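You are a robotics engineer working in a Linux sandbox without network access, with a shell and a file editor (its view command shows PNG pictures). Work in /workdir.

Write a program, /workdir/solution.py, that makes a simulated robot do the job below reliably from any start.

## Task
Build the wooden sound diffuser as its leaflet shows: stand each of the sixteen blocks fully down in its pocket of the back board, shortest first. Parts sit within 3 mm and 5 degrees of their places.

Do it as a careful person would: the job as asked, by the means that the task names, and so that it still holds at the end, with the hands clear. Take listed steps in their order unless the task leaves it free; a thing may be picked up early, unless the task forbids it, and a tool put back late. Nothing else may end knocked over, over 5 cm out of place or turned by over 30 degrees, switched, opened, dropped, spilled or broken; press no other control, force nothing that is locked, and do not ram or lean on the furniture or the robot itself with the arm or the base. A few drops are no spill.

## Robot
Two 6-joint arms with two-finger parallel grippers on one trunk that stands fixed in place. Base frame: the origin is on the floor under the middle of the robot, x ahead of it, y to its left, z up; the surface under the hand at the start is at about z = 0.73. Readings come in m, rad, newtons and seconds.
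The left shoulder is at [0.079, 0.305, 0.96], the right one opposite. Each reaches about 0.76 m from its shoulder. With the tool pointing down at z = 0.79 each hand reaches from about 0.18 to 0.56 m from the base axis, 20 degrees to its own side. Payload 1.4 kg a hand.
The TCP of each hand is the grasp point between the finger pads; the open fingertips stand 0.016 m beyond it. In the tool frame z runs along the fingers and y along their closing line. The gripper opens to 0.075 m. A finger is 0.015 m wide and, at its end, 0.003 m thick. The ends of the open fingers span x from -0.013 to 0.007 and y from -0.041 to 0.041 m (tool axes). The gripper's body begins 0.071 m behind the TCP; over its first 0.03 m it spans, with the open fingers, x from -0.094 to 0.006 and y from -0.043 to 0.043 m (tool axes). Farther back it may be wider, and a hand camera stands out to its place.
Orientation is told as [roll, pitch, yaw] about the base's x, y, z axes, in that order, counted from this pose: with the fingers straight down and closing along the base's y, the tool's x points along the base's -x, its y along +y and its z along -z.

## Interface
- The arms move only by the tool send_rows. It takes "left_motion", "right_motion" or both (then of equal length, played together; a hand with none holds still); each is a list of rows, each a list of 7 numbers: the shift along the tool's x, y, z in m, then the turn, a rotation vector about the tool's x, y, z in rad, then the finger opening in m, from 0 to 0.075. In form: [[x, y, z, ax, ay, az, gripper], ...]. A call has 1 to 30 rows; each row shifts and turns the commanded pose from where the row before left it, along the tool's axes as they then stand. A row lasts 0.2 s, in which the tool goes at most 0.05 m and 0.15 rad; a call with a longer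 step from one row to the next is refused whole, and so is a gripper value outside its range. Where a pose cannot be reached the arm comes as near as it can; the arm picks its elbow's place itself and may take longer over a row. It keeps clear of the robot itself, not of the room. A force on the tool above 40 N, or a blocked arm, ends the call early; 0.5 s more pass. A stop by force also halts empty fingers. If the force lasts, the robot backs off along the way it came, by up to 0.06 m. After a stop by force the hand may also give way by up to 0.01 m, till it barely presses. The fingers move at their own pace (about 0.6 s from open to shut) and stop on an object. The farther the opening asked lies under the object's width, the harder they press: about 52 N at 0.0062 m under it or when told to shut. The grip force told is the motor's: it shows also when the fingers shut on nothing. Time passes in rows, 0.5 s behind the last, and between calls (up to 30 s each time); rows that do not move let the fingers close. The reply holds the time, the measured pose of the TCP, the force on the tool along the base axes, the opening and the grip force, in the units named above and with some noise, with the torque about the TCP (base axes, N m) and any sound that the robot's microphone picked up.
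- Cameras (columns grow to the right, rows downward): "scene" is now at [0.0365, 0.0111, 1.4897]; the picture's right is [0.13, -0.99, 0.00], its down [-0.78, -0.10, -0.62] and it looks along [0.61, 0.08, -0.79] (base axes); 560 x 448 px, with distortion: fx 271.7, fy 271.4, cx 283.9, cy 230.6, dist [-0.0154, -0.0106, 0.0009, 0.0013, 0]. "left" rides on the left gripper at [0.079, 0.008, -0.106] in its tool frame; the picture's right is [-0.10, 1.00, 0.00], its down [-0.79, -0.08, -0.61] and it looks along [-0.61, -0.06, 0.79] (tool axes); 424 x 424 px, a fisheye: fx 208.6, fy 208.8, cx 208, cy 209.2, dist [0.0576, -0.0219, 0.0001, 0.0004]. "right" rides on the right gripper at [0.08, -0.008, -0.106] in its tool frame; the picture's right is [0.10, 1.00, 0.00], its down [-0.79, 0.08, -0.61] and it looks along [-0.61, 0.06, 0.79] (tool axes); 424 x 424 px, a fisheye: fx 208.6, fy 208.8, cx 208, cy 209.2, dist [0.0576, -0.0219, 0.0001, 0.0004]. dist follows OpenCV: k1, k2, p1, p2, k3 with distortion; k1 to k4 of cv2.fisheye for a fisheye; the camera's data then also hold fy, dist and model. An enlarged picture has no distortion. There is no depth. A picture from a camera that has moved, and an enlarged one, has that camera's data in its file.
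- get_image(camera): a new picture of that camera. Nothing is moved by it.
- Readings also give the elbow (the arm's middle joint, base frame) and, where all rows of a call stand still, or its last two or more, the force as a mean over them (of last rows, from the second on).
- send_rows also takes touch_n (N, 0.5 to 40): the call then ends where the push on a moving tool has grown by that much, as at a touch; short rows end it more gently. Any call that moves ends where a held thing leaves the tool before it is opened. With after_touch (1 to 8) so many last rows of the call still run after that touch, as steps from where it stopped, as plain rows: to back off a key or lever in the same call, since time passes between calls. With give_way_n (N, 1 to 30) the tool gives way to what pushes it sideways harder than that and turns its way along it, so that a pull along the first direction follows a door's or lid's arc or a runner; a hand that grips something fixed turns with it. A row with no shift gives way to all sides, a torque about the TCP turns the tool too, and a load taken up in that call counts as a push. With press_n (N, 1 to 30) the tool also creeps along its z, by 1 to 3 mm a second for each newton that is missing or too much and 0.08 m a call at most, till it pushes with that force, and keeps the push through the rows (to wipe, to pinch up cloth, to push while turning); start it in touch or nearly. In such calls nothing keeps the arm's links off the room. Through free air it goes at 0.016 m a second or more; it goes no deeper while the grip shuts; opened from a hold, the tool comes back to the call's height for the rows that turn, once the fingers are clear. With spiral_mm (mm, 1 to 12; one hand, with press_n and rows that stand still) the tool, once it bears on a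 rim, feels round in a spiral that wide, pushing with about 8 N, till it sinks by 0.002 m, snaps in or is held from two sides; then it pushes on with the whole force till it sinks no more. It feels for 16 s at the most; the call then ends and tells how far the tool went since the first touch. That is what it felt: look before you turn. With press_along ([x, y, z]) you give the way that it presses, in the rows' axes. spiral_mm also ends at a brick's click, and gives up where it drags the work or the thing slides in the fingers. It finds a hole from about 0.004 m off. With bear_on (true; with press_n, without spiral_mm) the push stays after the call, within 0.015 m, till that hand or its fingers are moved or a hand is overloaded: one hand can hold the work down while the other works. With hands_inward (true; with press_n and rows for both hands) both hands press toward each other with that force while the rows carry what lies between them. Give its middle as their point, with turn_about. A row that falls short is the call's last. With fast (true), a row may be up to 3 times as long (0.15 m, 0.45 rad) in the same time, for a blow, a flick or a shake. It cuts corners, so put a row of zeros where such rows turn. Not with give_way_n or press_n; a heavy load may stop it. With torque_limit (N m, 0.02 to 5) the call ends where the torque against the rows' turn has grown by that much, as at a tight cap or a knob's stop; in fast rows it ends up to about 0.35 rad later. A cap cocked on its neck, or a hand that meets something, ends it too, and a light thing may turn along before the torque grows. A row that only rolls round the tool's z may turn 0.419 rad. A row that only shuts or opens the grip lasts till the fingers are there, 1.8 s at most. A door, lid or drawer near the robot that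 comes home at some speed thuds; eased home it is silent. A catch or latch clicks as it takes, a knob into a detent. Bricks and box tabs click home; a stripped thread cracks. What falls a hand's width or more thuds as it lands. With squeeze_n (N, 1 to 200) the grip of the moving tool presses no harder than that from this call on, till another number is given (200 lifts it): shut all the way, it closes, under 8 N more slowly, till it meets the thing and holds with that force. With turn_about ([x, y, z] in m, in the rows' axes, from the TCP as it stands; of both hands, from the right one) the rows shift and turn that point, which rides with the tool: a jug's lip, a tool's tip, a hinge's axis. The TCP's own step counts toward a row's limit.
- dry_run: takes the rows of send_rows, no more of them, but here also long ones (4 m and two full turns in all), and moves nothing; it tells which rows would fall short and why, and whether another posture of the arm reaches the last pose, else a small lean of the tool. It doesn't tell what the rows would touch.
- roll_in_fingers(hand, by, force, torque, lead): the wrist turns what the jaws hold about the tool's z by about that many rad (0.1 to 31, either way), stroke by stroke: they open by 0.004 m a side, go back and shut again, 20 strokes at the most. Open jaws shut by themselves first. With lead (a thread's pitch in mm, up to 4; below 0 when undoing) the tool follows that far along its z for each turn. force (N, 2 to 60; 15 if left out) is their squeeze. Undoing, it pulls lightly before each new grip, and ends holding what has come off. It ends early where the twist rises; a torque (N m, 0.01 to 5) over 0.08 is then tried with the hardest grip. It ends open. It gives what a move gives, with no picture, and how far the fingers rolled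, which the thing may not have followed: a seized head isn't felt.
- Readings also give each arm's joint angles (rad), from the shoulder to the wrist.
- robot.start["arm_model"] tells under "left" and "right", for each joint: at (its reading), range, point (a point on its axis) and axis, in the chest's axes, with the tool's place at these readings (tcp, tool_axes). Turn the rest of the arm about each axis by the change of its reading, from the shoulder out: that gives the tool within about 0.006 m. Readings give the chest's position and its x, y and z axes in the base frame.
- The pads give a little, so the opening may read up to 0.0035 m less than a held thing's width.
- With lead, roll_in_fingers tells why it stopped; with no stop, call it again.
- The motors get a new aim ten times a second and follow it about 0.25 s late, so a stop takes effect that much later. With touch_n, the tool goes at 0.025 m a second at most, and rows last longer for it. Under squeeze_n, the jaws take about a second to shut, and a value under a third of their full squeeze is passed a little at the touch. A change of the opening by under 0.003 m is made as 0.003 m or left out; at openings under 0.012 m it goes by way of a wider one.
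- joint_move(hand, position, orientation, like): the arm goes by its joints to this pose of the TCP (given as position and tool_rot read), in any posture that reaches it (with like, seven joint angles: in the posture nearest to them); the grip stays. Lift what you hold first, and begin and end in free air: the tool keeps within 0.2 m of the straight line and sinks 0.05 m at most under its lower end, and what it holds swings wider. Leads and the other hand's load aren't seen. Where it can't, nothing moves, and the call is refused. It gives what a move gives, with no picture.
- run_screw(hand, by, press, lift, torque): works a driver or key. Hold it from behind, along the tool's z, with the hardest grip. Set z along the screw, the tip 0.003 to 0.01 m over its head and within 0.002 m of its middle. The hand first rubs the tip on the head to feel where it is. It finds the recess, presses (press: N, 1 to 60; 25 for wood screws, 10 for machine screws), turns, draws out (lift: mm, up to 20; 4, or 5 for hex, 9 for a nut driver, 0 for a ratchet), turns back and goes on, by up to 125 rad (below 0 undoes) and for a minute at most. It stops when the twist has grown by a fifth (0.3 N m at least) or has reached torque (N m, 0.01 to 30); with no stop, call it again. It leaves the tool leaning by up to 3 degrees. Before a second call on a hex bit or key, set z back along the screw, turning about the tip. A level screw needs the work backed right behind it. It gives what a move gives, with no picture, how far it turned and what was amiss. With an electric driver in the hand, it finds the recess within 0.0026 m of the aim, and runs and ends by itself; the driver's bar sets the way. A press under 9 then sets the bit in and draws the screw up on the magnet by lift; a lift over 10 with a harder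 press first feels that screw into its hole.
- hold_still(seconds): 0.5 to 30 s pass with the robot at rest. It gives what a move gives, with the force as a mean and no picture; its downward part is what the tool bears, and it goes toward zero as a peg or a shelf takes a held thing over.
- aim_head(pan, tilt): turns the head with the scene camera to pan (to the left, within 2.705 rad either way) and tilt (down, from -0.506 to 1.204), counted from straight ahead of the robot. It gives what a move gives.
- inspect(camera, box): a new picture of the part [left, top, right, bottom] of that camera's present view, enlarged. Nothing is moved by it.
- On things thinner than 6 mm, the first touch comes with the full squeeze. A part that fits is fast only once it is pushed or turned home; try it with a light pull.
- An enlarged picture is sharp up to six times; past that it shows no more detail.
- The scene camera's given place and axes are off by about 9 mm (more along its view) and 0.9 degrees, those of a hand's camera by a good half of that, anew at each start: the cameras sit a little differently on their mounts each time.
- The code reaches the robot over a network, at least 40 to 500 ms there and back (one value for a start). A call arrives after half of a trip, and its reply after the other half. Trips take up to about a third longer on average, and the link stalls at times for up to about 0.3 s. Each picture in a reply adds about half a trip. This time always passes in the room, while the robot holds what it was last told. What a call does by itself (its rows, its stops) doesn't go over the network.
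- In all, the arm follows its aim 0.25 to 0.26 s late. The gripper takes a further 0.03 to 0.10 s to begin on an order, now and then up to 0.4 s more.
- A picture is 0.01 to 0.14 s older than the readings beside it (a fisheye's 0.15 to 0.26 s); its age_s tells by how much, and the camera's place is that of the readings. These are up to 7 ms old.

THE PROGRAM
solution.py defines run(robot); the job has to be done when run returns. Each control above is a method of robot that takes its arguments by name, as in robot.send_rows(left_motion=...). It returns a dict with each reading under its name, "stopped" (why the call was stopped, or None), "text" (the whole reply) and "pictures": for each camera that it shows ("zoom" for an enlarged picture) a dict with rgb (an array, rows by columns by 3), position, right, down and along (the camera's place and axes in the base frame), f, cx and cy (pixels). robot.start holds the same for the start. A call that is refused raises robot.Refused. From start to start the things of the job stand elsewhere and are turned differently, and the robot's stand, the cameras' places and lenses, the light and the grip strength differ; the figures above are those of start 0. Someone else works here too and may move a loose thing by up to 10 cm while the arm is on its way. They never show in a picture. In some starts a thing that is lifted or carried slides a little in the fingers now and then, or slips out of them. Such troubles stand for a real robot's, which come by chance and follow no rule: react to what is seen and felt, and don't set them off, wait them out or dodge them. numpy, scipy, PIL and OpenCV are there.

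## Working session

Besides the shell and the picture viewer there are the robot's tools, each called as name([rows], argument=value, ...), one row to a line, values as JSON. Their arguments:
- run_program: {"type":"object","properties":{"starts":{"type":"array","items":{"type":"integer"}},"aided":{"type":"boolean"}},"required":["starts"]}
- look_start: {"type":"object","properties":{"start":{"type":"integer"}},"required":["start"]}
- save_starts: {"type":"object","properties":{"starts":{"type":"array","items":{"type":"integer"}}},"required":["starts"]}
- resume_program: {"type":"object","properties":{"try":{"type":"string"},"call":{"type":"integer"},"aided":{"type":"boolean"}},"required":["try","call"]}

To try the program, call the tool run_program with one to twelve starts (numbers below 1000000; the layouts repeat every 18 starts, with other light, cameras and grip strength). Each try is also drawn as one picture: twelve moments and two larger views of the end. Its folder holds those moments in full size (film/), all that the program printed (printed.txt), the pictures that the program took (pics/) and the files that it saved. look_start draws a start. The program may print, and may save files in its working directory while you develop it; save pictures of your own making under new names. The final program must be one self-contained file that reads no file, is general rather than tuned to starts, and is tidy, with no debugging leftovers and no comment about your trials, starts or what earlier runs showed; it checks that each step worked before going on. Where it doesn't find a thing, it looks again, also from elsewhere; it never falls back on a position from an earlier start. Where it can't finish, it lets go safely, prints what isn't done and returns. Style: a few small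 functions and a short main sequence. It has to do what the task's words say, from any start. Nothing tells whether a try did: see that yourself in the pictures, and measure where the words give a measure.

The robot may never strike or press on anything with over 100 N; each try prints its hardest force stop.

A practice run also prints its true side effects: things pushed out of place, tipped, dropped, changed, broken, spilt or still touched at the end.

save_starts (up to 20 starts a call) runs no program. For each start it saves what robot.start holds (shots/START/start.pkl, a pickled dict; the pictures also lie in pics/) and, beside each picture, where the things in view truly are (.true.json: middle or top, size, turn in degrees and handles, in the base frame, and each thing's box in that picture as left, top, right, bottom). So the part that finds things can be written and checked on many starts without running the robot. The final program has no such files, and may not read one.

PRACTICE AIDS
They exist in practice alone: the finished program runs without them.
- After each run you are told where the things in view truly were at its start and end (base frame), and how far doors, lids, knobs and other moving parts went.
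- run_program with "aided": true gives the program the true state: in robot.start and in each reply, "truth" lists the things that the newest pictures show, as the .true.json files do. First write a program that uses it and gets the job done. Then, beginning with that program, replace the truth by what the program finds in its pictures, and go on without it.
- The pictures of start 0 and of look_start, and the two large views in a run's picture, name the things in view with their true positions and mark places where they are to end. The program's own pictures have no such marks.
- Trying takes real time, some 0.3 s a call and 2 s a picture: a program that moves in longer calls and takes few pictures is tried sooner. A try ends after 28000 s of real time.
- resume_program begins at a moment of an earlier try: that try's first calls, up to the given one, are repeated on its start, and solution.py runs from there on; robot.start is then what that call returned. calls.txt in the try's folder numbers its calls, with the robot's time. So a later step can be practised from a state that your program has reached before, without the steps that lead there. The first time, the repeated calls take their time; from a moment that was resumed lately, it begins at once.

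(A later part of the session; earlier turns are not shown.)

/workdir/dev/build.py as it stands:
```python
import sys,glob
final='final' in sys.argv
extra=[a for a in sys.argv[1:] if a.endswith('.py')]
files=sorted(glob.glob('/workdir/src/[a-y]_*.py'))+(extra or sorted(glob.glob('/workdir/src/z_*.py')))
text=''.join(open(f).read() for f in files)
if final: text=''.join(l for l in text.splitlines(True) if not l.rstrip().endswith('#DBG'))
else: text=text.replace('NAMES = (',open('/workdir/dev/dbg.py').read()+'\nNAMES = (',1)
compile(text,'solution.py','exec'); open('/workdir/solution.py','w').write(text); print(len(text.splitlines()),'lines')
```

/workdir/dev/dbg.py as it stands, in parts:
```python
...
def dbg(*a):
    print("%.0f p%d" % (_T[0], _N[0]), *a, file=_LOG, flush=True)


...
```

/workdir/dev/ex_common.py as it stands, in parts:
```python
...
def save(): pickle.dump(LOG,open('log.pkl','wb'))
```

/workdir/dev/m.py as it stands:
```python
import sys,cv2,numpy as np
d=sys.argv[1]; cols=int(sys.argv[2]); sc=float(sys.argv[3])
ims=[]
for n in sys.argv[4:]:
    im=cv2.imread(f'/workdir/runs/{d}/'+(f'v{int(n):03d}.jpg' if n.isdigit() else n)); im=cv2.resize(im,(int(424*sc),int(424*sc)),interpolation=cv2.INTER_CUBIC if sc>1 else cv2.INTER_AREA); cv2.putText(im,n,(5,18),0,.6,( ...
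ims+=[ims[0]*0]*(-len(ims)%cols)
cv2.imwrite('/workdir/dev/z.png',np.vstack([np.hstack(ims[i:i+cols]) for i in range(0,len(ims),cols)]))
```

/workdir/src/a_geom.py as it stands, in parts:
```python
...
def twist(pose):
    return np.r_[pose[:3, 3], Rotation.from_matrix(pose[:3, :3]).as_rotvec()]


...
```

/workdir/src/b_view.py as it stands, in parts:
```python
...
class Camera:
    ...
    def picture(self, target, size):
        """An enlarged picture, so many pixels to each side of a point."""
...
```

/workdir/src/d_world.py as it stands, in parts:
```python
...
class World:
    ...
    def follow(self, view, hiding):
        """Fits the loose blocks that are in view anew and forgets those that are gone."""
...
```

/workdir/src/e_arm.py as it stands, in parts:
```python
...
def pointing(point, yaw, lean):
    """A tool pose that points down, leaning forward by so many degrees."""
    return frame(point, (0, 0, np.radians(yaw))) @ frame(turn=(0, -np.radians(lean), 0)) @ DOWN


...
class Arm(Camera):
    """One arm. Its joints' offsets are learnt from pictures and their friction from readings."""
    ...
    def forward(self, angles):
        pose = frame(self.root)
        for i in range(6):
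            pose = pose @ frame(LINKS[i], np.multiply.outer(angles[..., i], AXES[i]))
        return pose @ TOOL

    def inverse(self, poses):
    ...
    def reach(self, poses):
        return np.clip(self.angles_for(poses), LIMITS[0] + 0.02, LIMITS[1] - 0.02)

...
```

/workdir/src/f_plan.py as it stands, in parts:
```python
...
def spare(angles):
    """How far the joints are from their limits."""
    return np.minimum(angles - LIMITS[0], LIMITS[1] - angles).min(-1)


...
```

View /workdir/dev/z.png

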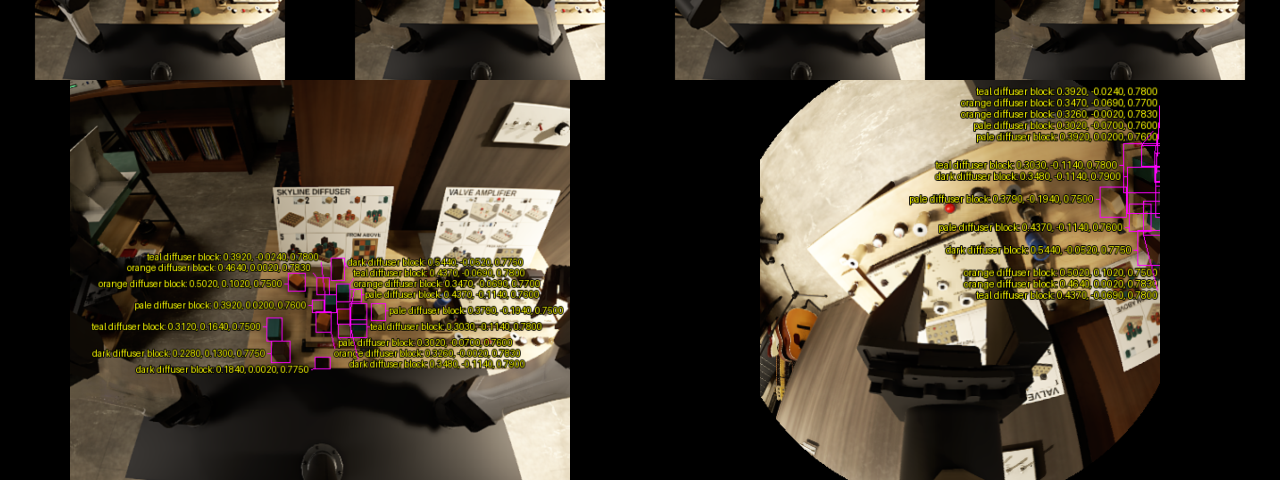

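```bash
cd /workdir; cat > dev/z_ex8.py <<'EOF'


def run(robot):
    arm = Arm(robot, "right")
    arm.follow(arm.reach(pointing((0.32, -0.23, 0.93), 20, 0))[None], 0.15)
    def probe(poses):
        rows, start = [], arm.forward(arm.aims)
        for p in poses:
            rows.append([*map(float, twist(inv(start) @ p)), 0.05]); start = p
        return robot.dry_run(right_motion=rows)["text"]
    first = True
    for head in (24, -66, 114, 0, 90, -90, 45):
        for lean in (-35, -20, -10, 0, 15, 35):
            xs = np.arange(0.24, 0.139, -0.005)
            poses = [pointing((0.26, -0.228, 0.77), head, lean)] + [pointing((x, -0.228, 0.77), head, lean) for x in xs]
            ok = [round(float(s), 2) for s in spare(arm.inverse(np.array(poses)))[[1, 13, 21]]]
            try: text = probe(poses)
            except robot.Refused as e: text = str(e)
            dbg(head, lean, ok, text.replace("\n", " | "))
    for k, p in enumerate((pointing((0.36, -0.2, 0.9), 115, 10), pointing((0.33, -0.2, 0.86), 110, 25))):
        arm.follow(arm.reach(p)[None], 0.15)
        r = robot.get_image(camera="right")["pictures"]["right"]; cv2.imwrite(f"back{k}.png", r["rgb"][..., ::-1])
        v = arm.picture((0.16, -0.05, 0.82), 110); cv2.imwrite(f"backz{k}.png", v.rgb[..., ::-1]); np.save(f"eye{k}.npy", v.pose)
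    arm.follow(arm.reach(pointing((0.32, -0.23, 0.98), 20, 0))[None], 0.15)
EOF
python dev/build.py dev/z_ex8.py
```

```text
1278 lines
```

run_program(starts=[4], aided=true)

```text
start 4: the program ran to its end; ended at 19 s after 50 calls; force stops 0; side effects: none; picture: runs/019_start4/film.png
truly, at the start (base frame, m): pale diffuser block middle [0.344, -0.193, 0.745], turned -12.0 degrees; pale diffuser block middle [0.474, 0.177, 0.745], turned 137.0 degrees; pale diffuser block middle [0.315, 0.114, 0.745], turned -38.0 degrees; pale diffuser block middle [0.476, -0.212, 0.745], turned -31.0 degrees; orange diffuser block middle [0.383, 0.12, 0.755], turned -91.0 degrees; orange diffuser block middle [0.182, -0.228, 0.755], turned -156.0 degrees; orange diffuser block middle [0.185, -0.373, 0.755], turned 0.0 degrees; orange diffuser block middle [0.488, 0.011, 0.755], turned -90.0 degrees; teal diffuser block middle [0.477, -0.085, 0.765], turned 156.0 degrees; teal diffuser block middle [0.504, -0.301, 0.765], turned 82.0 degrees; teal diffuser block middle [0.253, -0.206, 0.765], turned -138.0 degrees; teal diffuser block middle [0.477, 0.094, 0.765], turned 132.0 degrees; dark diffuser block middle [0.248, -0.331, 0.775], turned 111.0 degrees; dark diffuser block middle [0.387, 0.185, 0.775], turned -88.0 degrees; dark diffuser block middle [0.234, 0.143, 0.775], turned -19.0 degrees; dark diffuser block middle [0.411, -0.264, 0.775], turned -179.0 degrees
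truly, at the end (base frame, m): pale diffuser block middle [0.344, -0.193, 0.745], turned -12.0 degrees; pale diffuser block middle [0.474, 0.177, 0.745], turned 137.0 degrees; pale diffuser block middle [0.315, 0.114, 0.745], turned -38.0 degrees; pale diffuser block middle [0.476, -0.212, 0.745], turned -31.0 degrees; orange diffuser block middle [0.383, 0.12, 0.755], turned -91.0 degrees; orange diffuser block middle [0.182, -0.228, 0.755], turned -156.0 degrees; orange diffuser block middle [0.185, -0.373, 0.755], turned 0.0 degrees; orange diffuser block middle [0.488, 0.011, 0.755], turned -90.0 degrees; teal diffuser block middle [0.477, -0.085, 0.765], turned 156.0 degrees; teal diffuser block middle [0.504, -0.301, 0.765], turned 82.0 degrees; teal diffuser block middle [0.253, -0.206, 0.765], turned -138.0 degrees; teal diffuser block middle [0.477, 0.094, 0.765], turned 132.0 degrees; dark diffuser block middle [0.248, -0.331, 0.775], turned 111.0 degrees; dark diffuser block middle [0.387, 0.185, 0.775], turned -88.0 degrees; dark diffuser block middle [0.234, 0.143, 0.775], turned -19.0 degrees; dark diffuser block middle [0.411, -0.264, 0.775], turned -179.0 degrees
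[ WARN:0@14.464] global loadsave.cpp:1063 imwrite_ Unsupported depth image for selected encoder is fallbacked to CV_8U.
```

```bash
cd /workdir; head -1 runs/019_start4/dbg.txt | cut -c1-900; echo; sed -E 's/^0+ p0 //; s/^[0-9]+ p0 //' runs/019_start4/dbg.txt | cut -c1-170; python dev/m.py 019_start4 4 1 back0.png backz0.png back1.png backz1.png
```

```text
3 p0 24 -35 [0.5, 0.66, 0.72] right hand would fall short: row 16, 17, 18, 19, 20, 21, 22 (row 16: the arm would meet the robot's body; short by 0.005 m and 0.0 rad; no clear posture reaches the last pose from here)

24 -35 [0.5, 0.66, 0.72] right hand would fall short: row 16, 17, 18, 19, 20, 21, 22 (row 16: the arm would meet the robot's body; short by 0.005 m and 0.0 rad; no clear 
24 -20 [0.77, 0.65, 0.5] right hand would fall short: row 14, 15, 16, 17, 18, 19, 20, 21, 22 (row 14: the arm would meet the robot's body; short by 0.003 m and 0.0 rad; n
24 -10 [0.73, 0.5, 0.36] right hand would fall short: row 14, 15, 16, 17, 18, 19, 20, 21, 22 (row 14: the arm would meet the robot's body; short by 0.007 m and 0.0 rad; n
24 0 [0.56, 0.34, 0.21] right hand would fall short: row 12, 13, 14, 15, 16, 17, 18, 19, 20, 21, 22 (row 12: the arm would meet the robot's body; short by 0.006 m and 0.0
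24 15 [0.31, 0.11, 0.01] right hand would fall short: row 1, 2, 3, 4, 5, 6, 7, 8, 9, 10, 11, 12, 13, 14, 15, 16, 17, 18, 19, 20, 21, 22 (row 1: the arm would meet the rob
24 35 [-0.03, -0.19, -0.2] right hand would fall short: row 1, 2, 3, 4, 5, 6, 7, 8, 9, 10, 11, 12, 13, 14, 15, 16, 17, 18, 19, 20, 21, 22 (row 1: the arm would meet the r
-66 -35 [0.66, 0.42, 0.28] right hand would fall short: row 9, 10, 11, 12, 13, 14, 15, 16, 17, 18, 19, 20, 21, 22 (row 9: the arm would meet the robot's body; short by 0.
-66 -20 [0.53, 0.28, 0.13] right hand would fall short: row 8, 9, 10, 11, 12, 13, 14, 15, 16, 17, 18, 19, 20, 21, 22 (row 8: the arm would meet the robot's body; short by
-66 -10 [0.46, 0.22, 0.07] right hand would fall short: row 7, 8, 9, 10, 11, 12, 13, 14, 15, 16, 17, 18, 19, 20, 21, 22 (row 7: the arm would meet the robot's body; short
-66 0 [0.41, 0.18, 0.04] right hand would fall short: row 6, 7, 8, 9, 10, 11, 12, 13, 14, 15, 16, 17, 18, 19, 20, 21, 22 (row 6: the arm would meet the robot's body; shor
-66 15 [0.39, 0.19, 0.09] right hand would fall short: row 5, 6, 7, 8, 9, 10, 11, 12, 13, 14, 15, 16, 17, 18, 19, 20, 21, 22 (row 5: the arm would meet the robot's body; 
-66 35 [0.16, -0.11, -0.36] right hand would fall short: row 2, 3, 4, 5, 6, 7, 8, 9, 10, 11, 12, 13, 14, 15, 16, 17, 18, 19, 20, 21, 22 (row 2: the arm would meet the rob
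114 -35 [0.62, 0.46, 0.27] right hand would fall short: row 1, 2, 3, 4, 5, 6, 7, 8, 9, 10, 11, 12, 13, 14, 15, 16, 17, 18, 19, 20, 21, 22 (row 1: the arm would meet the o
114 -20 [0.49, 0.37, 0.33] right hand would fall short: row 1, 2, 3, 4, 5, 6, 7, 8, 9, 10, 11, 12, 13, 14, 15, 16, 17, 18, 19, 20, 21, 22 (row 1: the arm would meet the r
114 -10 [0.43, 0.29, 0.22] right hand would fall short: row 2, 3, 4, 5, 6, 7, 8, 9, 10, 11, 12, 13, 14, 15, 16, 17, 18, 19, 20, 21, 22 (row 2: the arm would meet the robo
114 0 [0.4, 0.22, 0.13] right hand would fall short: row 2, 3, 4, 5, 6, 7, 8, 9, 10, 11, 12, 13, 14, 15, 16, 17, 18, 19, 20, 21, 22 (row 2: the arm would meet the robot's
114 15 [0.39, 0.18, 0.05] right hand would fall short: row 2, 3, 4, 5, 6, 7, 8, 9, 10, 11, 12, 13, 14, 15, 16, 17, 18, 19, 20, 21, 22 (row 2: the arm would meet the robot
114 35 [0.08, 0.12, 0.09] right hand would fall short: row 4, 5, 6, 7, 8, 9, 10, 11, 12, 13, 14, 15, 16, 17, 18, 19, 20, 21, 22 (row 4: the arm would meet the robot's bod
0 -35 [0.53, 0.7, 0.66] right hand would fall short: row 20, 21, 22 (row 20: the arm would meet the robot's body; short by 0.005 m and 0.0 rad; no clear posture reaches t
0 -20 [0.8, 0.61, 0.45] right hand would fall short: row 19, 20, 21, 22 (row 19: the arm would meet the robot's body; short by 0.007 m and 0.0 rad; no clear posture reach
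0 -10 [0.71, 0.47, 0.32] right hand would fall short: row 18, 19, 20, 21, 22 (row 18: the arm would meet the robot's body; short by 0.006 m and 0.0 rad; no clear posture 
0 0 [0.55, 0.33, 0.19] right hand would fall short: row 12, 13, 14, 15, 16, 17, 18, 19, 20, 21, 22 (row 12: the arm would meet the robot's body; short by 0.003 m and 0.0 
0 15 [0.32, 0.12, 0.02] right hand would fall short: row 1, 2, 3, 4, 5, 6, 7, 8, 9, 10, 11, 12, 13, 14, 15, 16, 17, 18, 19, 20, 21, 22 (row 1: the arm would meet the robo
0 35 [0.01, -0.11, -0.1] right hand would fall short: row 1, 2, 3, 4, 5, 6, 7, 8, 9, 10, 11, 12, 13, 14, 15, 16, 17, 18, 19, 20, 21, 22 (row 1: the arm would meet the rob
90 -35 [0.79, 0.66, 0.5] right hand would fall short: row 1, 2, 3, 4, 5, 6, 7, 8, 9, 10, 11, 12, 13, 14, 15, 16, 17, 18, 19, 20, 21, 22 (row 1: the arm would meet the oth
90 -20 [0.66, 0.51, 0.43] right hand would fall short: row 6, 7, 8, 9, 10, 11, 12, 13, 14, 15, 16, 17, 18, 19, 20, 21, 22 (row 6: the arm would meet the robot's body; sho
90 -10 [0.56, 0.39, 0.3] right hand would fall short: row 6, 7, 8, 9, 10, 11, 12, 13, 14, 15, 16, 17, 18, 19, 20, 21, 22 (row 6: the arm would meet the robot's body; shor
90 0 [0.47, 0.28, 0.18] right hand would fall short: row 6, 7, 8, 9, 10, 11, 12, 13, 14, 15, 16, 17, 18, 19, 20, 21, 22 (row 6: the arm would meet the robot's body; short
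90 15 [0.36, 0.15, 0.03] right hand would fall short: row 6, 7, 8, 9, 10, 11, 12, 13, 14, 15, 16, 17, 18, 19, 20, 21, 22 (row 6: the arm would meet the robot's body; shor
90 35 [0.31, 0.08, -0.06] right hand would fall short: row 6, 7, 8, 9, 10, 11, 12, 13, 14, 15, 16, 17, 18, 19, 20, 21, 22 (row 6: the arm would meet the robot's body; sho
-90 -35 [0.4, 0.2, 0.09] right hand would fall short: row 6, 7, 8, 9, 10, 11, 12, 13, 14, 15, 16, 17, 18, 19, 20, 21, 22 (row 6: the arm would meet the robot's body; shor
-90 -20 [0.33, 0.1, -0.04] right hand would fall short: row 5, 6, 7, 8, 9, 10, 11, 12, 13, 14, 15, 16, 17, 18, 19, 20, 21, 22 (row 5: the arm would meet the robot's body;
-90 -10 [0.32, 0.09, -0.05] right hand would fall short: row 5, 6, 7, 8, 9, 10, 11, 12, 13, 14, 15, 16, 17, 18, 19, 20, 21, 22 (row 5: the arm would meet the robot's body
-90 0 [0.32, 0.12, -0.02] right hand would fall short: row 5, 6, 7, 8, 9, 10, 11, 12, 13, 14, 15, 16, 17, 18, 19, 20, 21, 22 (row 5: the arm would meet the robot's body; 
-90 15 [0.08, -0.08, -0.27] right hand would fall short: row 5, 6, 7, 8, 9, 10, 11, 12, 13, 14, 15, 16, 17, 18, 19, 20, 21, 22 (row 5: the arm would meet the robot's body
-90 35 [-0.25, -0.45, -0.63] right hand would fall short: row 1, 2, 3, 4, 5, 6, 7, 8, 9, 10, 11, 12, 13, 14, 15, 16, 17, 18, 19, 20, 21, 22 (row 1: joint 6 at its end (1 
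45 -35 [0.54, 0.66, 0.73] right hand would fall short: row 13, 14, 15, 16, 17, 18, 19, 20, 21, 22 (row 13: the arm would meet the robot's body; short by 0.008 m and 0.0 r
45 -20 [0.8, 0.65, 0.51] right hand would fall short: row 11, 12, 13, 14, 15, 16, 17, 18, 19, 20, 21, 22 (row 11: the arm would meet the robot's body; short by 0.005 m an
45 -10 [0.71, 0.49, 0.37] right hand would fall short: row 10, 11, 12, 13, 14, 15, 16, 17, 18, 19, 20, 21, 22 (row 10: the arm would meet the robot's body; short by 0.006
45 0 [0.55, 0.34, 0.22] right hand would fall short: row 9, 10, 11, 12, 13, 14, 15, 16, 17, 18, 19, 20, 21, 22 (row 9: the arm would meet the robot's body; short by 0.008
45 15 [0.32, 0.11, 0.0] right hand would fall short: row 2, 3, 4, 5, 6, 7, 8, 9, 10, 11, 12, 13, 14, 15, 16, 17, 18, 19, 20, 21, 22 (row 2: the arm would meet the robot's
45 35 [0.02, -0.18, -0.2] right hand would fall short: row 1, 2, 3, 4, 5, 6, 7, 8, 9, 10, 11, 12, 13, 14, 15, 16, 17, 18, 19, 20, 21, 22 (row 1: the arm would meet the ro
```

View /workdir/dev/z.png

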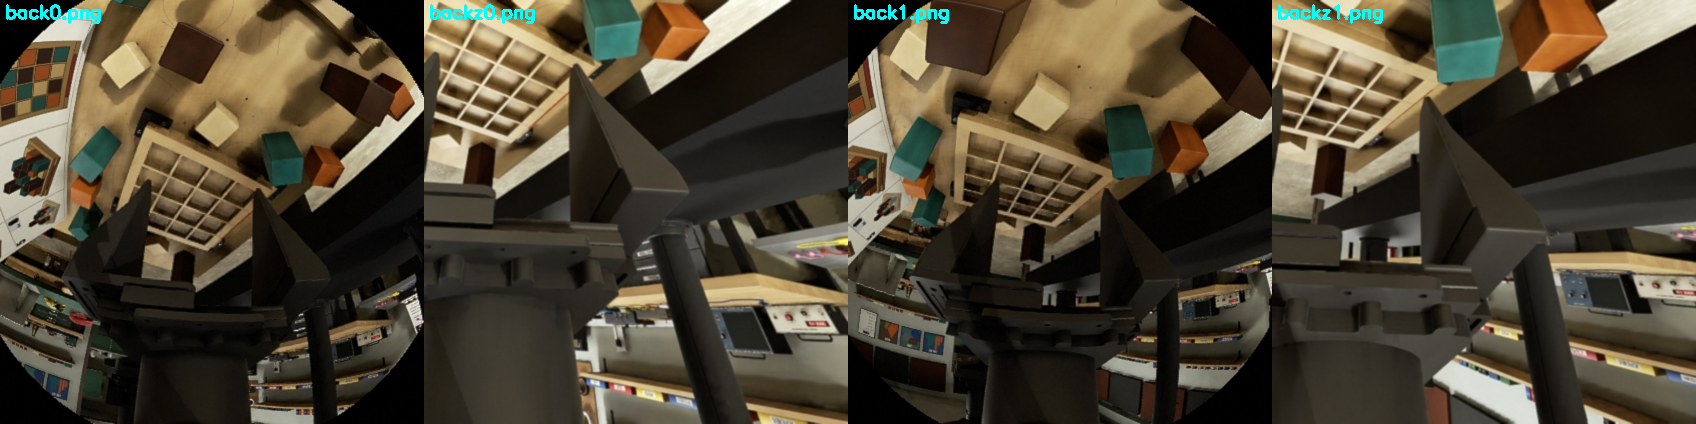

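```bash
cd /workdir && ls -la . src dev && wc -l src/*.py
```

```text
.:
total 100
drwxr-xr-x  8 agent agent  4096 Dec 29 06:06 .
drwxr-xr-x 22 root  root   4096 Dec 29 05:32 ..
drwxr-xr-x  3 agent agent  4096 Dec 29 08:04 dev
drwxr-xr-x  2 agent agent  4096 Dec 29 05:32 pics
drwxr-xr-x 47 agent agent  4096 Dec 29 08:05 runs
drwxr-xr-x 20 agent agent  4096 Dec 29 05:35 shots
-rw-r--r--  1 agent agent 64502 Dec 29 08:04 solution.py
drwxr-xr-x  2 agent agent  4096 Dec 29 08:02 src
drwxr-xr-x  3 agent agent  4096 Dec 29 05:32 start0

dev:
total 28836
drwxr-xr-x 3 agent agent     4096 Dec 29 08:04 .
drwxr-xr-x 8 agent agent     4096 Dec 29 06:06 ..
-rw-r--r-- 1 agent agent      843 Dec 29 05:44 a1.py
-rw-r--r-- 1 agent agent      765 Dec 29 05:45 a2.py
-rw-r--r-- 1 agent agent     1045 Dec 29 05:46 a3.py
-rw-r--r-- 1 agent agent     2037 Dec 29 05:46 a4.py
-rw-r--r-- 1 agent agent      871 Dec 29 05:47 a5.py
-rw-r--r-- 1 agent agent     1993 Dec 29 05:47 a6.py
-rw-r--r-- 1 agent agent      996 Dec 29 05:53 a7.py
-rw-r--r-- 1 agent agent     1467 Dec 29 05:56 a8.py
-rw-r--r-- 1 agent agent     2876 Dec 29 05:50 arm1.py
-rw-r--r-- 1 agent agent     1213 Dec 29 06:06 b1.py
-rw-r--r-- 1 agent agent     1085 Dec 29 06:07 b2.py
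-rw-r--r-- 1 agent agent      882 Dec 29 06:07 b3.py
-rw-r--r-- 1 agent agent     1559 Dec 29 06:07 b4.py
-rw-r--r-- 1 agent agent     1385 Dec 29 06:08 b5.py
-rw-r--r-- 1 agent agent      975 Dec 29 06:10 b6.py
-rw-r--r-- 1 agent agent     1463 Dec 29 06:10 b7.py
-rw-r--r-- 1 agent agent      551 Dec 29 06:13 b8.py
-rw-r--r-- 1 agent agent     1271 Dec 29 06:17 b9.py
-rw-r--r-- 1 agent agent      542 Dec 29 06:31 build.py
-rw-r--r-- 1 agent agent      914 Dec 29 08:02 c1.py
-rw-r--r-- 1 agent agent      722 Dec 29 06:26 c2.py
-rw-r--r-- 1 agent agent      256 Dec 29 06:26 c3.py
-rw-r--r-- 1 agent agent     1149 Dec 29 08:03 c4.py
-rw-r--r-- 1 agent agent    23641 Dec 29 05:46 cal0.pkl
-rw-r--r-- 1 agent agent   267464 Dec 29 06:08 cols.npy
-rw-r--r-- 1 agent agent  1986448 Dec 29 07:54 cols2.npy
-rw-r--r-- 1 agent agent      854 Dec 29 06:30 d1.py
-rw-r--r-- 1 agent agent     1368 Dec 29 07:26 dbg.py
-rw-r--r-- 1 agent agent     1154 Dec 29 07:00 e1.py
-rw-r--r-- 1 agent agent     1855 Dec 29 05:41 ex_common.py
-rw-r--r-- 1 agent agent      691 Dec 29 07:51 f1.py
-rw-r--r-- 1 agent agent     1304 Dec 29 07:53 f2.py
-rw-r--r-- 1 agent agent      995 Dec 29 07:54 f3.py
-rw-r--r-- 1 agent agent      998 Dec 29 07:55 f4.py
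-rw-r--r-- 1 agent agent      462 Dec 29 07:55 f5.py
-rw-r--r-- 1 agent agent      463 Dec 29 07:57 f6.py
-rw-r--r-- 1 agent agent     1840 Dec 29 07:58 f7.py
-rw-r--r-- 1 agent agent      606 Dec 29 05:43 grip.py
-rw-r--r-- 1 agent agent     1013 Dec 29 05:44 grip2.py
-rw-r--r-- 1 agent agent 14980060 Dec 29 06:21 grounds.pkl
-rw-r--r-- 1 agent agent     2450 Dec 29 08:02 h.py
-rw-r--r-- 1 agent agent     1148 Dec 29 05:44 kin.py
-rwxr-xr-x 1 agent agent      139 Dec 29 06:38 lg
-rw-r--r-- 1 agent agent      504 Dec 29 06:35 m.py
-rw-r--r-- 1 agent agent  3770632 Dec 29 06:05 m0.png
-rw-r--r-- 1 agent agent  2892518 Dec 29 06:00 m1.png
-rw-r--r-- 1 agent agent  2824182 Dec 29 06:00 m2.png
-rw-r--r-- 1 agent agent      415 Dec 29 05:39 mont.py
-rw-r--r-- 1 agent agent     1020 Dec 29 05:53 plot.py
-rw-r--r-- 1 agent agent    50390 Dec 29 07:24 sol_016.py
drwxr-xr-x 2 agent agent     4096 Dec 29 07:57 src_017
-rw-r--r-- 1 agent agent     5954 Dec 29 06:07 truecam.pkl
-rw-r--r-- 1 agent agent     4619 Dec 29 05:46 vis0.py
-rw-r--r-- 1 agent agent  1011739 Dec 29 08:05 z.png
-rw-r--r-- 1 agent agent  1464311 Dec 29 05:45 z2.png
-rw-r--r-- 1 agent agent      841 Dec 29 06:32 z_ex1.py
-rw-r--r-- 1 agent agent     3431 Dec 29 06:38 z_ex2.py
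-rw-r--r-- 1 agent agent     3409 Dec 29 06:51 z_ex3.py
-rw-r--r-- 1 agent agent     1548 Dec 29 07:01 z_ex4.py
-rw-r--r-- 1 agent agent     1407 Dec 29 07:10 z_ex5.py
-rw-r--r-- 1 agent agent     3247 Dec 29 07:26 z_ex6.py
-rw-r--r-- 1 agent agent     1117 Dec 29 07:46 z_ex7.py
-rw-r--r-- 1 agent agent     1352 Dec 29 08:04 z_ex8.py

src:
total 84
drwxr-xr-x 2 agent agent  4096 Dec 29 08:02 .
drwxr-xr-x 8 agent agent  4096 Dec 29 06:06 ..
-rw-r--r-- 1 agent agent  4043 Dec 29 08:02 a_geom.py
-rw-r--r-- 1 agent agent  8828 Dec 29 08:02 b_view.py
-rw-r--r-- 1 agent agent 10803 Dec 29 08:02 c_things.py
-rw-r--r-- 1 agent agent  7665 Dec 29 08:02 d_world.py
-rw-r--r-- 1 agent agent 10619 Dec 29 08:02 e_arm.py
-rw-r--r-- 1 agent agent  8583 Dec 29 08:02 f_plan.py
-rw-r--r-- 1 agent agent  5077 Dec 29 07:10 g_look.py
-rw-r--r-- 1 agent agent  6163 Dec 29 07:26 h_act.py
  111 src/a_geom.py
  163 src/b_view.py
  209 src/c_things.py
  139 src/d_world.py
  202 src/e_arm.py
  169 src/f_plan.py
  100 src/g_look.py
  118 src/h_act.py
 1211 total
```

```bash
cd /workdir && cat src/a_geom.py src/b_view.py
```

```text
"""Builds the skyline diffuser: sixteen blocks, shortest first, into the pockets that the leaflet shows."""
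import copy
import itertools
from collections import namedtuple

import cv2
import numpy as np
from numpy.linalg import inv, norm
from scipy.optimize import linear_sum_assignment
from scipy.spatial.transform import Rotation

NAMES = ("pale", "orange", "teal", "dark")
HEIGHTS = (0.03, 0.05, 0.07, 0.09)
WIDTH, PITCH, POCKET, BOARD_HALF, POCKET_DEPTH = 0.04, 0.045, 0.041, 0.104, 0.0125
TABLE, RIM, CHAMFER = 0.73, 0.758, 0.0015


class Mishap(Exception):
    """A step has not worked; the table has to be looked at anew."""


# ---------------------------------------------------------------- geometry

def frame(shift=(0, 0, 0), turn=(0, 0, 0)):
    """Poses (4 x 4, broadcast) from shifts and rotation vectors."""
    shift, turn = np.broadcast_arrays(np.array(shift, float), np.array(turn, float))
    pose = np.tile(np.eye(4), shift.shape[:-1] + (1, 1))
    pose[..., :3, :3] = Rotation.from_rotvec(turn.reshape(-1, 3).copy()).as_matrix().reshape(shift.shape + (3,))
    pose[..., :3, 3] = shift
    return pose


def twist(pose):
    return np.r_[pose[:3, 3], Rotation.from_matrix(pose[:3, :3]).as_rotvec()]


def apply(pose, points):
    """Every pose applied to every point."""
    moved = points.reshape(-1, 3) @ np.swapaxes(pose[..., :3, :3], -1, -2) + pose[..., None, :3, 3]
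    return moved.reshape(pose.shape[:-2] + points.shape)


def grid(*axes):
    return np.stack(np.meshgrid(*axes, indexing="ij"), -1).reshape(-1, len(axes))


def yawed(angles):
    return frame(turn=np.multiply.outer(angles, (0, 0, 1)))


def square(centre, half):
    corners = np.array([(-1, -1, 0), (1, -1, 0), (1, 1, 0), (-1, 1, 0)]) * half + centre
    return np.stack([corners, np.roll(corners, -1, 0)], 1)


def pieces(edges, count):
    """Cuts each edge into short pieces."""
    t = ((np.arange(count)[:, None] + (0.15, 0.85)) / count)[..., None]
    return (edges[:, None, None, 0] * (1 - t) + edges[:, None, None, 1] * t).reshape(-1, 2, 3)


def raised(poses, rise):
    return frame(np.multiply.outer(rise, (0, 0, 1))) @ poses


Box = namedtuple("Box", "pose half")
CORNERS = grid((-1, 1), (-1, 1), (-1, 1))
CUBE_EDGES = np.array([(a, b) for a, b in itertools.combinations(CORNERS, 2) if (a != b).sum() == 1])
DOWN = frame(turn=(0, np.pi, 0))
QUARTERS = yawed(np.arange(4) * np.pi / 2)
POCKETS = grid(np.linspace(1.5, -1.5, 4) * PITCH, np.linspace(1.5, -1.5, 4) * PITCH, [0])
RIM_EDGES = np.concatenate([pieces(square(centre, POCKET / 2), 3) for centre in POCKETS]
                           + [pieces(square(0, BOARD_HALF), 12)])
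RIM_SIGNS = np.r_[np.ones(192), np.zeros(48)]
ROBOT_PLATE = Box(frame((-0.038, 0, 0.66)), np.array((0.2, 0.4, 0.2)))
CELL, MAP_CORNER, MAP_SHAPE = 0.002, np.array((0.1, -0.6)), (400, 520)
AREA = ((0.15, 0.76), (-0.48, 0.4))


def grown(boxes, margin):
    return [Box(box.pose, box.half + margin) for box in boxes]


def inside(points, box):
    return (abs(apply(inv(box.pose), points)) < box.half).all(-1)


def disc(radius):
    return cv2.getStructuringElement(cv2.MORPH_ELLIPSE, (2 * int(radius) + 1,) * 2)


def cell_of(points):
    """The cells of a height map that lie under these points."""
    cells = np.clip(np.rint((points[..., :2] - MAP_CORNER) / CELL).astype(np.int32), 0, np.int32(MAP_SHAPE) - 1)
    return cells[..., 0], cells[..., 1]


def stamp(heights, boxes):
    """Raises a height map to the tops of these boxes."""
    for box in boxes:
        for axis in np.nonzero(abs(box.pose[2, :3]) > 0.05)[0]:
            spans = [np.linspace(-half, half, int(1600 * half) + 2) for half in box.half]
            spans[axis] = [np.sign(box.pose[2, axis]) * box.half[axis]]
            points = apply(box.pose, grid(*spans))
            np.maximum.at(heights, cell_of(points), points[:, 2])
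    return heights


def shortfall(points, heights):
    """How far each set of points would have to rise to lie above a height map."""
    return (heights[cell_of(points)] - points[..., 2]).max(-1)


# ---------------------------------------------------------------- pictures

class View:
    """An enlarged picture with its camera's pose. The gains take the camera's cast out of its colours."""

    def __init__(self, picture, gains=1):
        rgb = cv2.GaussianBlur(picture["rgb"].astype(np.float32), (0, 0), 0.7)
        root = np.sqrt(rgb + 10)
        self.rgb, self.tone = rgb * np.float32(gains), 3 * root - 2 * root.mean(2, keepdims=True)
        self.focal, self.centre = picture["f"], np.array((picture["cx"], picture["cy"]))
        axes = Rotation.from_matrix(np.column_stack([picture[key] for key in ("right", "down", "along")]))
        self.pose = frame(picture["position"], axes.as_rotvec())

    def pixels(self, points):
        seen = apply(inv(self.pose), points)
        return self.centre + self.focal * seen[..., :2] / np.maximum(seen[..., 2:], 0.01)

    def sample(self, image, pixels):
        spots = pixels.reshape(-1, 2).astype(np.float32)
        padded = np.resize(spots, (len(spots) // 512 + 1, 512, 2))
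        values = cv2.remap(image, padded, None, cv2.INTER_LINEAR, borderMode=cv2.BORDER_CONSTANT)
        return values.reshape(-1, *image.shape[2:])[:len(spots)].reshape(pixels.shape[:-1] + image.shape[2:])

    def colours(self, points):
        return self.sample(self.rgb, self.pixels(points))

    def blank(self, image, boxes):
        """Clears the image where these boxes show."""
        for box in boxes:
            corners = apply(box.pose, CORNERS * (box.half + 0.002))
            if apply(inv(self.pose), corners)[:, 2].min() > 0.01:
                cv2.fillConvexPoly(image, cv2.convexHull(self.pixels(corners).clip(-9999, 9999).astype(np.int32)), 0)
        return image

    def shows(self, points, boxes=()):
        """Which points lie in the picture and behind none of the boxes."""
        pixels = self.pixels(points)
        shown = ((pixels > 3) & (pixels < np.array(self.rgb.shape[1::-1]) - 4)).all(-1)
        for box in boxes:
            back = inv(box.pose)
            eye = apply(back, self.pose[:3, 3])
            ray = apply(back, points) - eye + 1e-9
            one, other = (-box.half - eye) / ray, (box.half - eye) / ray
            enters, leaves = np.minimum(one, other).max(-1), np.maximum(one, other).min(-1)
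            shown &= (enters > leaves) | (enters > 1) | (leaves < 0)
        return shown

    def scale(self, point):
        """Pixels to a metre at that point."""
        return self.focal / norm(point - self.pose[:3, 3])

    def scan(self, edges, poses, blur, weights=1.0, boxes=()):
        """How well the picture's edges run along the model's, for each of many poses."""
        gx, gy = (cv2.Sobel(self.tone, -1, *order, scale=0.125) for order in ((1, 0), (0, 1)))
        field = np.dstack([(gx * gx - gy * gy).sum(2), (2 * gx * gy).sum(2)])
        field /= (gx * gx + gy * gy).sum(2, keepdims=True) + 0.15
        field = cv2.GaussianBlur(self.blank(field, boxes), (0, 0), blur * self.scale(poses[:, :3, 3].mean(0)))
        scores = []
        for part in np.array_split(poses, len(poses) * len(edges) // 200000 + 1):
            ends = self.pixels(apply(part, edges))
            along = (ends[:, :, 1] - ends[:, :, 0]) @ (1, 1j) + 1e-6
            scores.append(-(self.sample(field, ends.mean(2)) @ (1, 1j) * along.conj() / along).real)
        return (np.concatenate(scores) * weights).mean(1)

    def measure(self, edges, signs, reach):
        """The normal of each piece of edge, the nearest edge in the picture and its strength."""
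        ends = self.pixels(edges)
        along = ends[:, 1] - ends[:, 0]
        normal = along[:, ::-1] * (-1, 1) / (norm(along, axis=1, keepdims=True) + 1e-9)
        steps = np.arange(-int(reach) - 3, int(reach) + 4)
        line = ends[:, None, 0] + np.linspace(0, 1, 7)[:, None] * along[:, None]
        profile = self.sample(self.tone, line[:, :, None] + steps[:, None] * normal[:, None, None]).mean(1)
        slope = profile[:, 2:] - profile[:, :-2]
        strength = norm(slope, axis=2) * np.where(slope.sum(2) * signs[:, None] >= 0, 1, 0.1)
        before, middle, after, steps = strength[:, :-2], strength[:, 1:-1], strength[:, 2:], steps[2:-2]
        merit = ((middle >= before) & (middle > after)) * np.minimum(middle, 1.5 + 0.2 * middle)
        best = np.arange(len(edges)), (merit * np.exp(-1.4 * (steps / reach) ** 2)).argmax(1)
        bend = np.minimum(before + after - 2 * middle, -1e-6)
        offset = steps[best[1]] + np.clip(0.5 * (before - after) / bend, -0.5, 0.5)[best]
        return normal, ends.mean(1) + offset[:, None] * normal, merit[best]

    def fit(self, edges, pose, slack, reach, signs=0):
        """Draws the model's edges onto the picture's. Gives its pose and which of the pieces agree."""
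        if not len(edges):
            return pose, np.zeros(0, bool)
        guess, middles, prior = pose, edges.mean(1), np.diag(1 / np.square(slack))
        for span in np.geomspace(max(reach * self.scale(apply(pose, middles.mean(0))), 2), 2, 5):
            normal, target, strength = self.measure(apply(pose, edges), signs + np.zeros(len(edges)), span)
            for _ in range(3):
                to_camera = inv(self.pose) @ pose
                seen = apply(to_camera, middles)
                miss = ((target - self.pixels(apply(pose, middles))) * normal).sum(1)
                rate = np.c_[normal, -(normal * seen[:, :2]).sum(1) / seen[:, 2]] * self.focal / seen[:, 2:]
                rate = rate @ to_camera[:3, :3]
                rate = np.c_[rate, np.cross(middles, rate)]
                weight = np.minimum(strength, 1) ** 2 / ((span / 4) ** 2 + miss ** 2 / 2)
                step = np.linalg.solve(rate.T * weight @ rate + prior,
                                       rate.T @ (weight * miss) + prior @ twist(inv(pose) @ guess))
                pose = pose @ frame(step[:3], step[3:])
        return pose, (abs(miss) < 0.8 + 0.0003 * self.focal / seen[:, 2]) & (strength > 0.35)

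    def locate(self, edges, poses, slack, reach, signs=0, boxes=()):
        """The pose in which a model fits best, from a coarse set of poses, and its share of agreeing edges."""
        fits = []
        for pose in poses[np.argsort(-self.scan(edges, poses, reach / 3))[:6]]:
            shown = self.shows(apply(pose, edges), boxes).all(1)
            pose, agree = self.fit(edges[shown], pose, slack, reach, (signs + np.zeros(len(edges)))[shown])
            fits.append((pose, agree.sum() / max(len(agree), len(edges) / 2)))
        return max(fits, key=lambda fit: fit[1])

    def register(self, edges, signs, centre, spread):
        """Corrects the camera's pose by edges whose place is known, if the picture bears them out."""
        if len(edges) < 12:
            return False
        shifts = np.linspace(-spread, spread, 2 * int(spread / 0.003) + 1)
        poses = frame(centre + grid(shifts, shifts, (-spread / 2, 0, spread / 2)))
        pose, score = self.locate(edges - centre, poses, np.repeat((0.004, 0.012), 3), min(spread, 0.006), signs)
        self.score = score  #DBG
        if score > 0.4:
            self.pose = frame(centre) @ inv(pose) @ self.pose
        return score > 0.4


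class Camera:
    """A camera whose pose is known as its eye."""

    def __init__(self, robot, name):
        self.robot, self.name, self.lens, self.gains = robot, name, robot.start["pictures"][name], 1

    def picture(self, target, size):
        """An enlarged picture, so many pixels to each side of a point."""
        x, y, z = apply(inv(self.eye), np.array(target))
        spread = 1 / z if self.name == "scene" else np.arctan2(np.hypot(x, y), z) / np.hypot(x, y)
        middle = (self.lens["cx"], self.lens["cy"]) + self.lens["f"] * spread * np.array((x, y))
        full = np.array(self.lens["rgb"].shape[1::-1])
        half = size * full / full[0]
        middle = np.clip(middle, half, full - half)
        reply = self.robot.inspect(camera=self.name, box=[int(edge) for edge in np.r_[middle - half, middle + half]])
        keep(self.name, reply)  #DBG
        view = View(reply["pictures"]["zoom"], self.gains)
        view.pose = self.eye
        return view

    def close_up(self, target):
        return self.picture(target, np.clip(0.11 * self.lens["f"] / norm(target - self.eye[:3, 3]), 48, 150))


class Head(Camera):
    """The scene camera. It keeps the last picture in which every block was accounted for."""

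    def __init__(self, robot):
        super().__init__(robot, "scene")
        self.eye, self.before = None, None

    def aim(self, pan, tilt):
        self.robot.aim_head(pan=pan, tilt=tilt)
        self.eye = View(self.robot.get_image(camera="scene")["pictures"]["scene"]).pose


def placings(xs, ys, z, yaws):
    return (frame(grid(xs, ys, [z]))[:, None] @ yawed(yaws)).reshape(-1, 4, 4)
```

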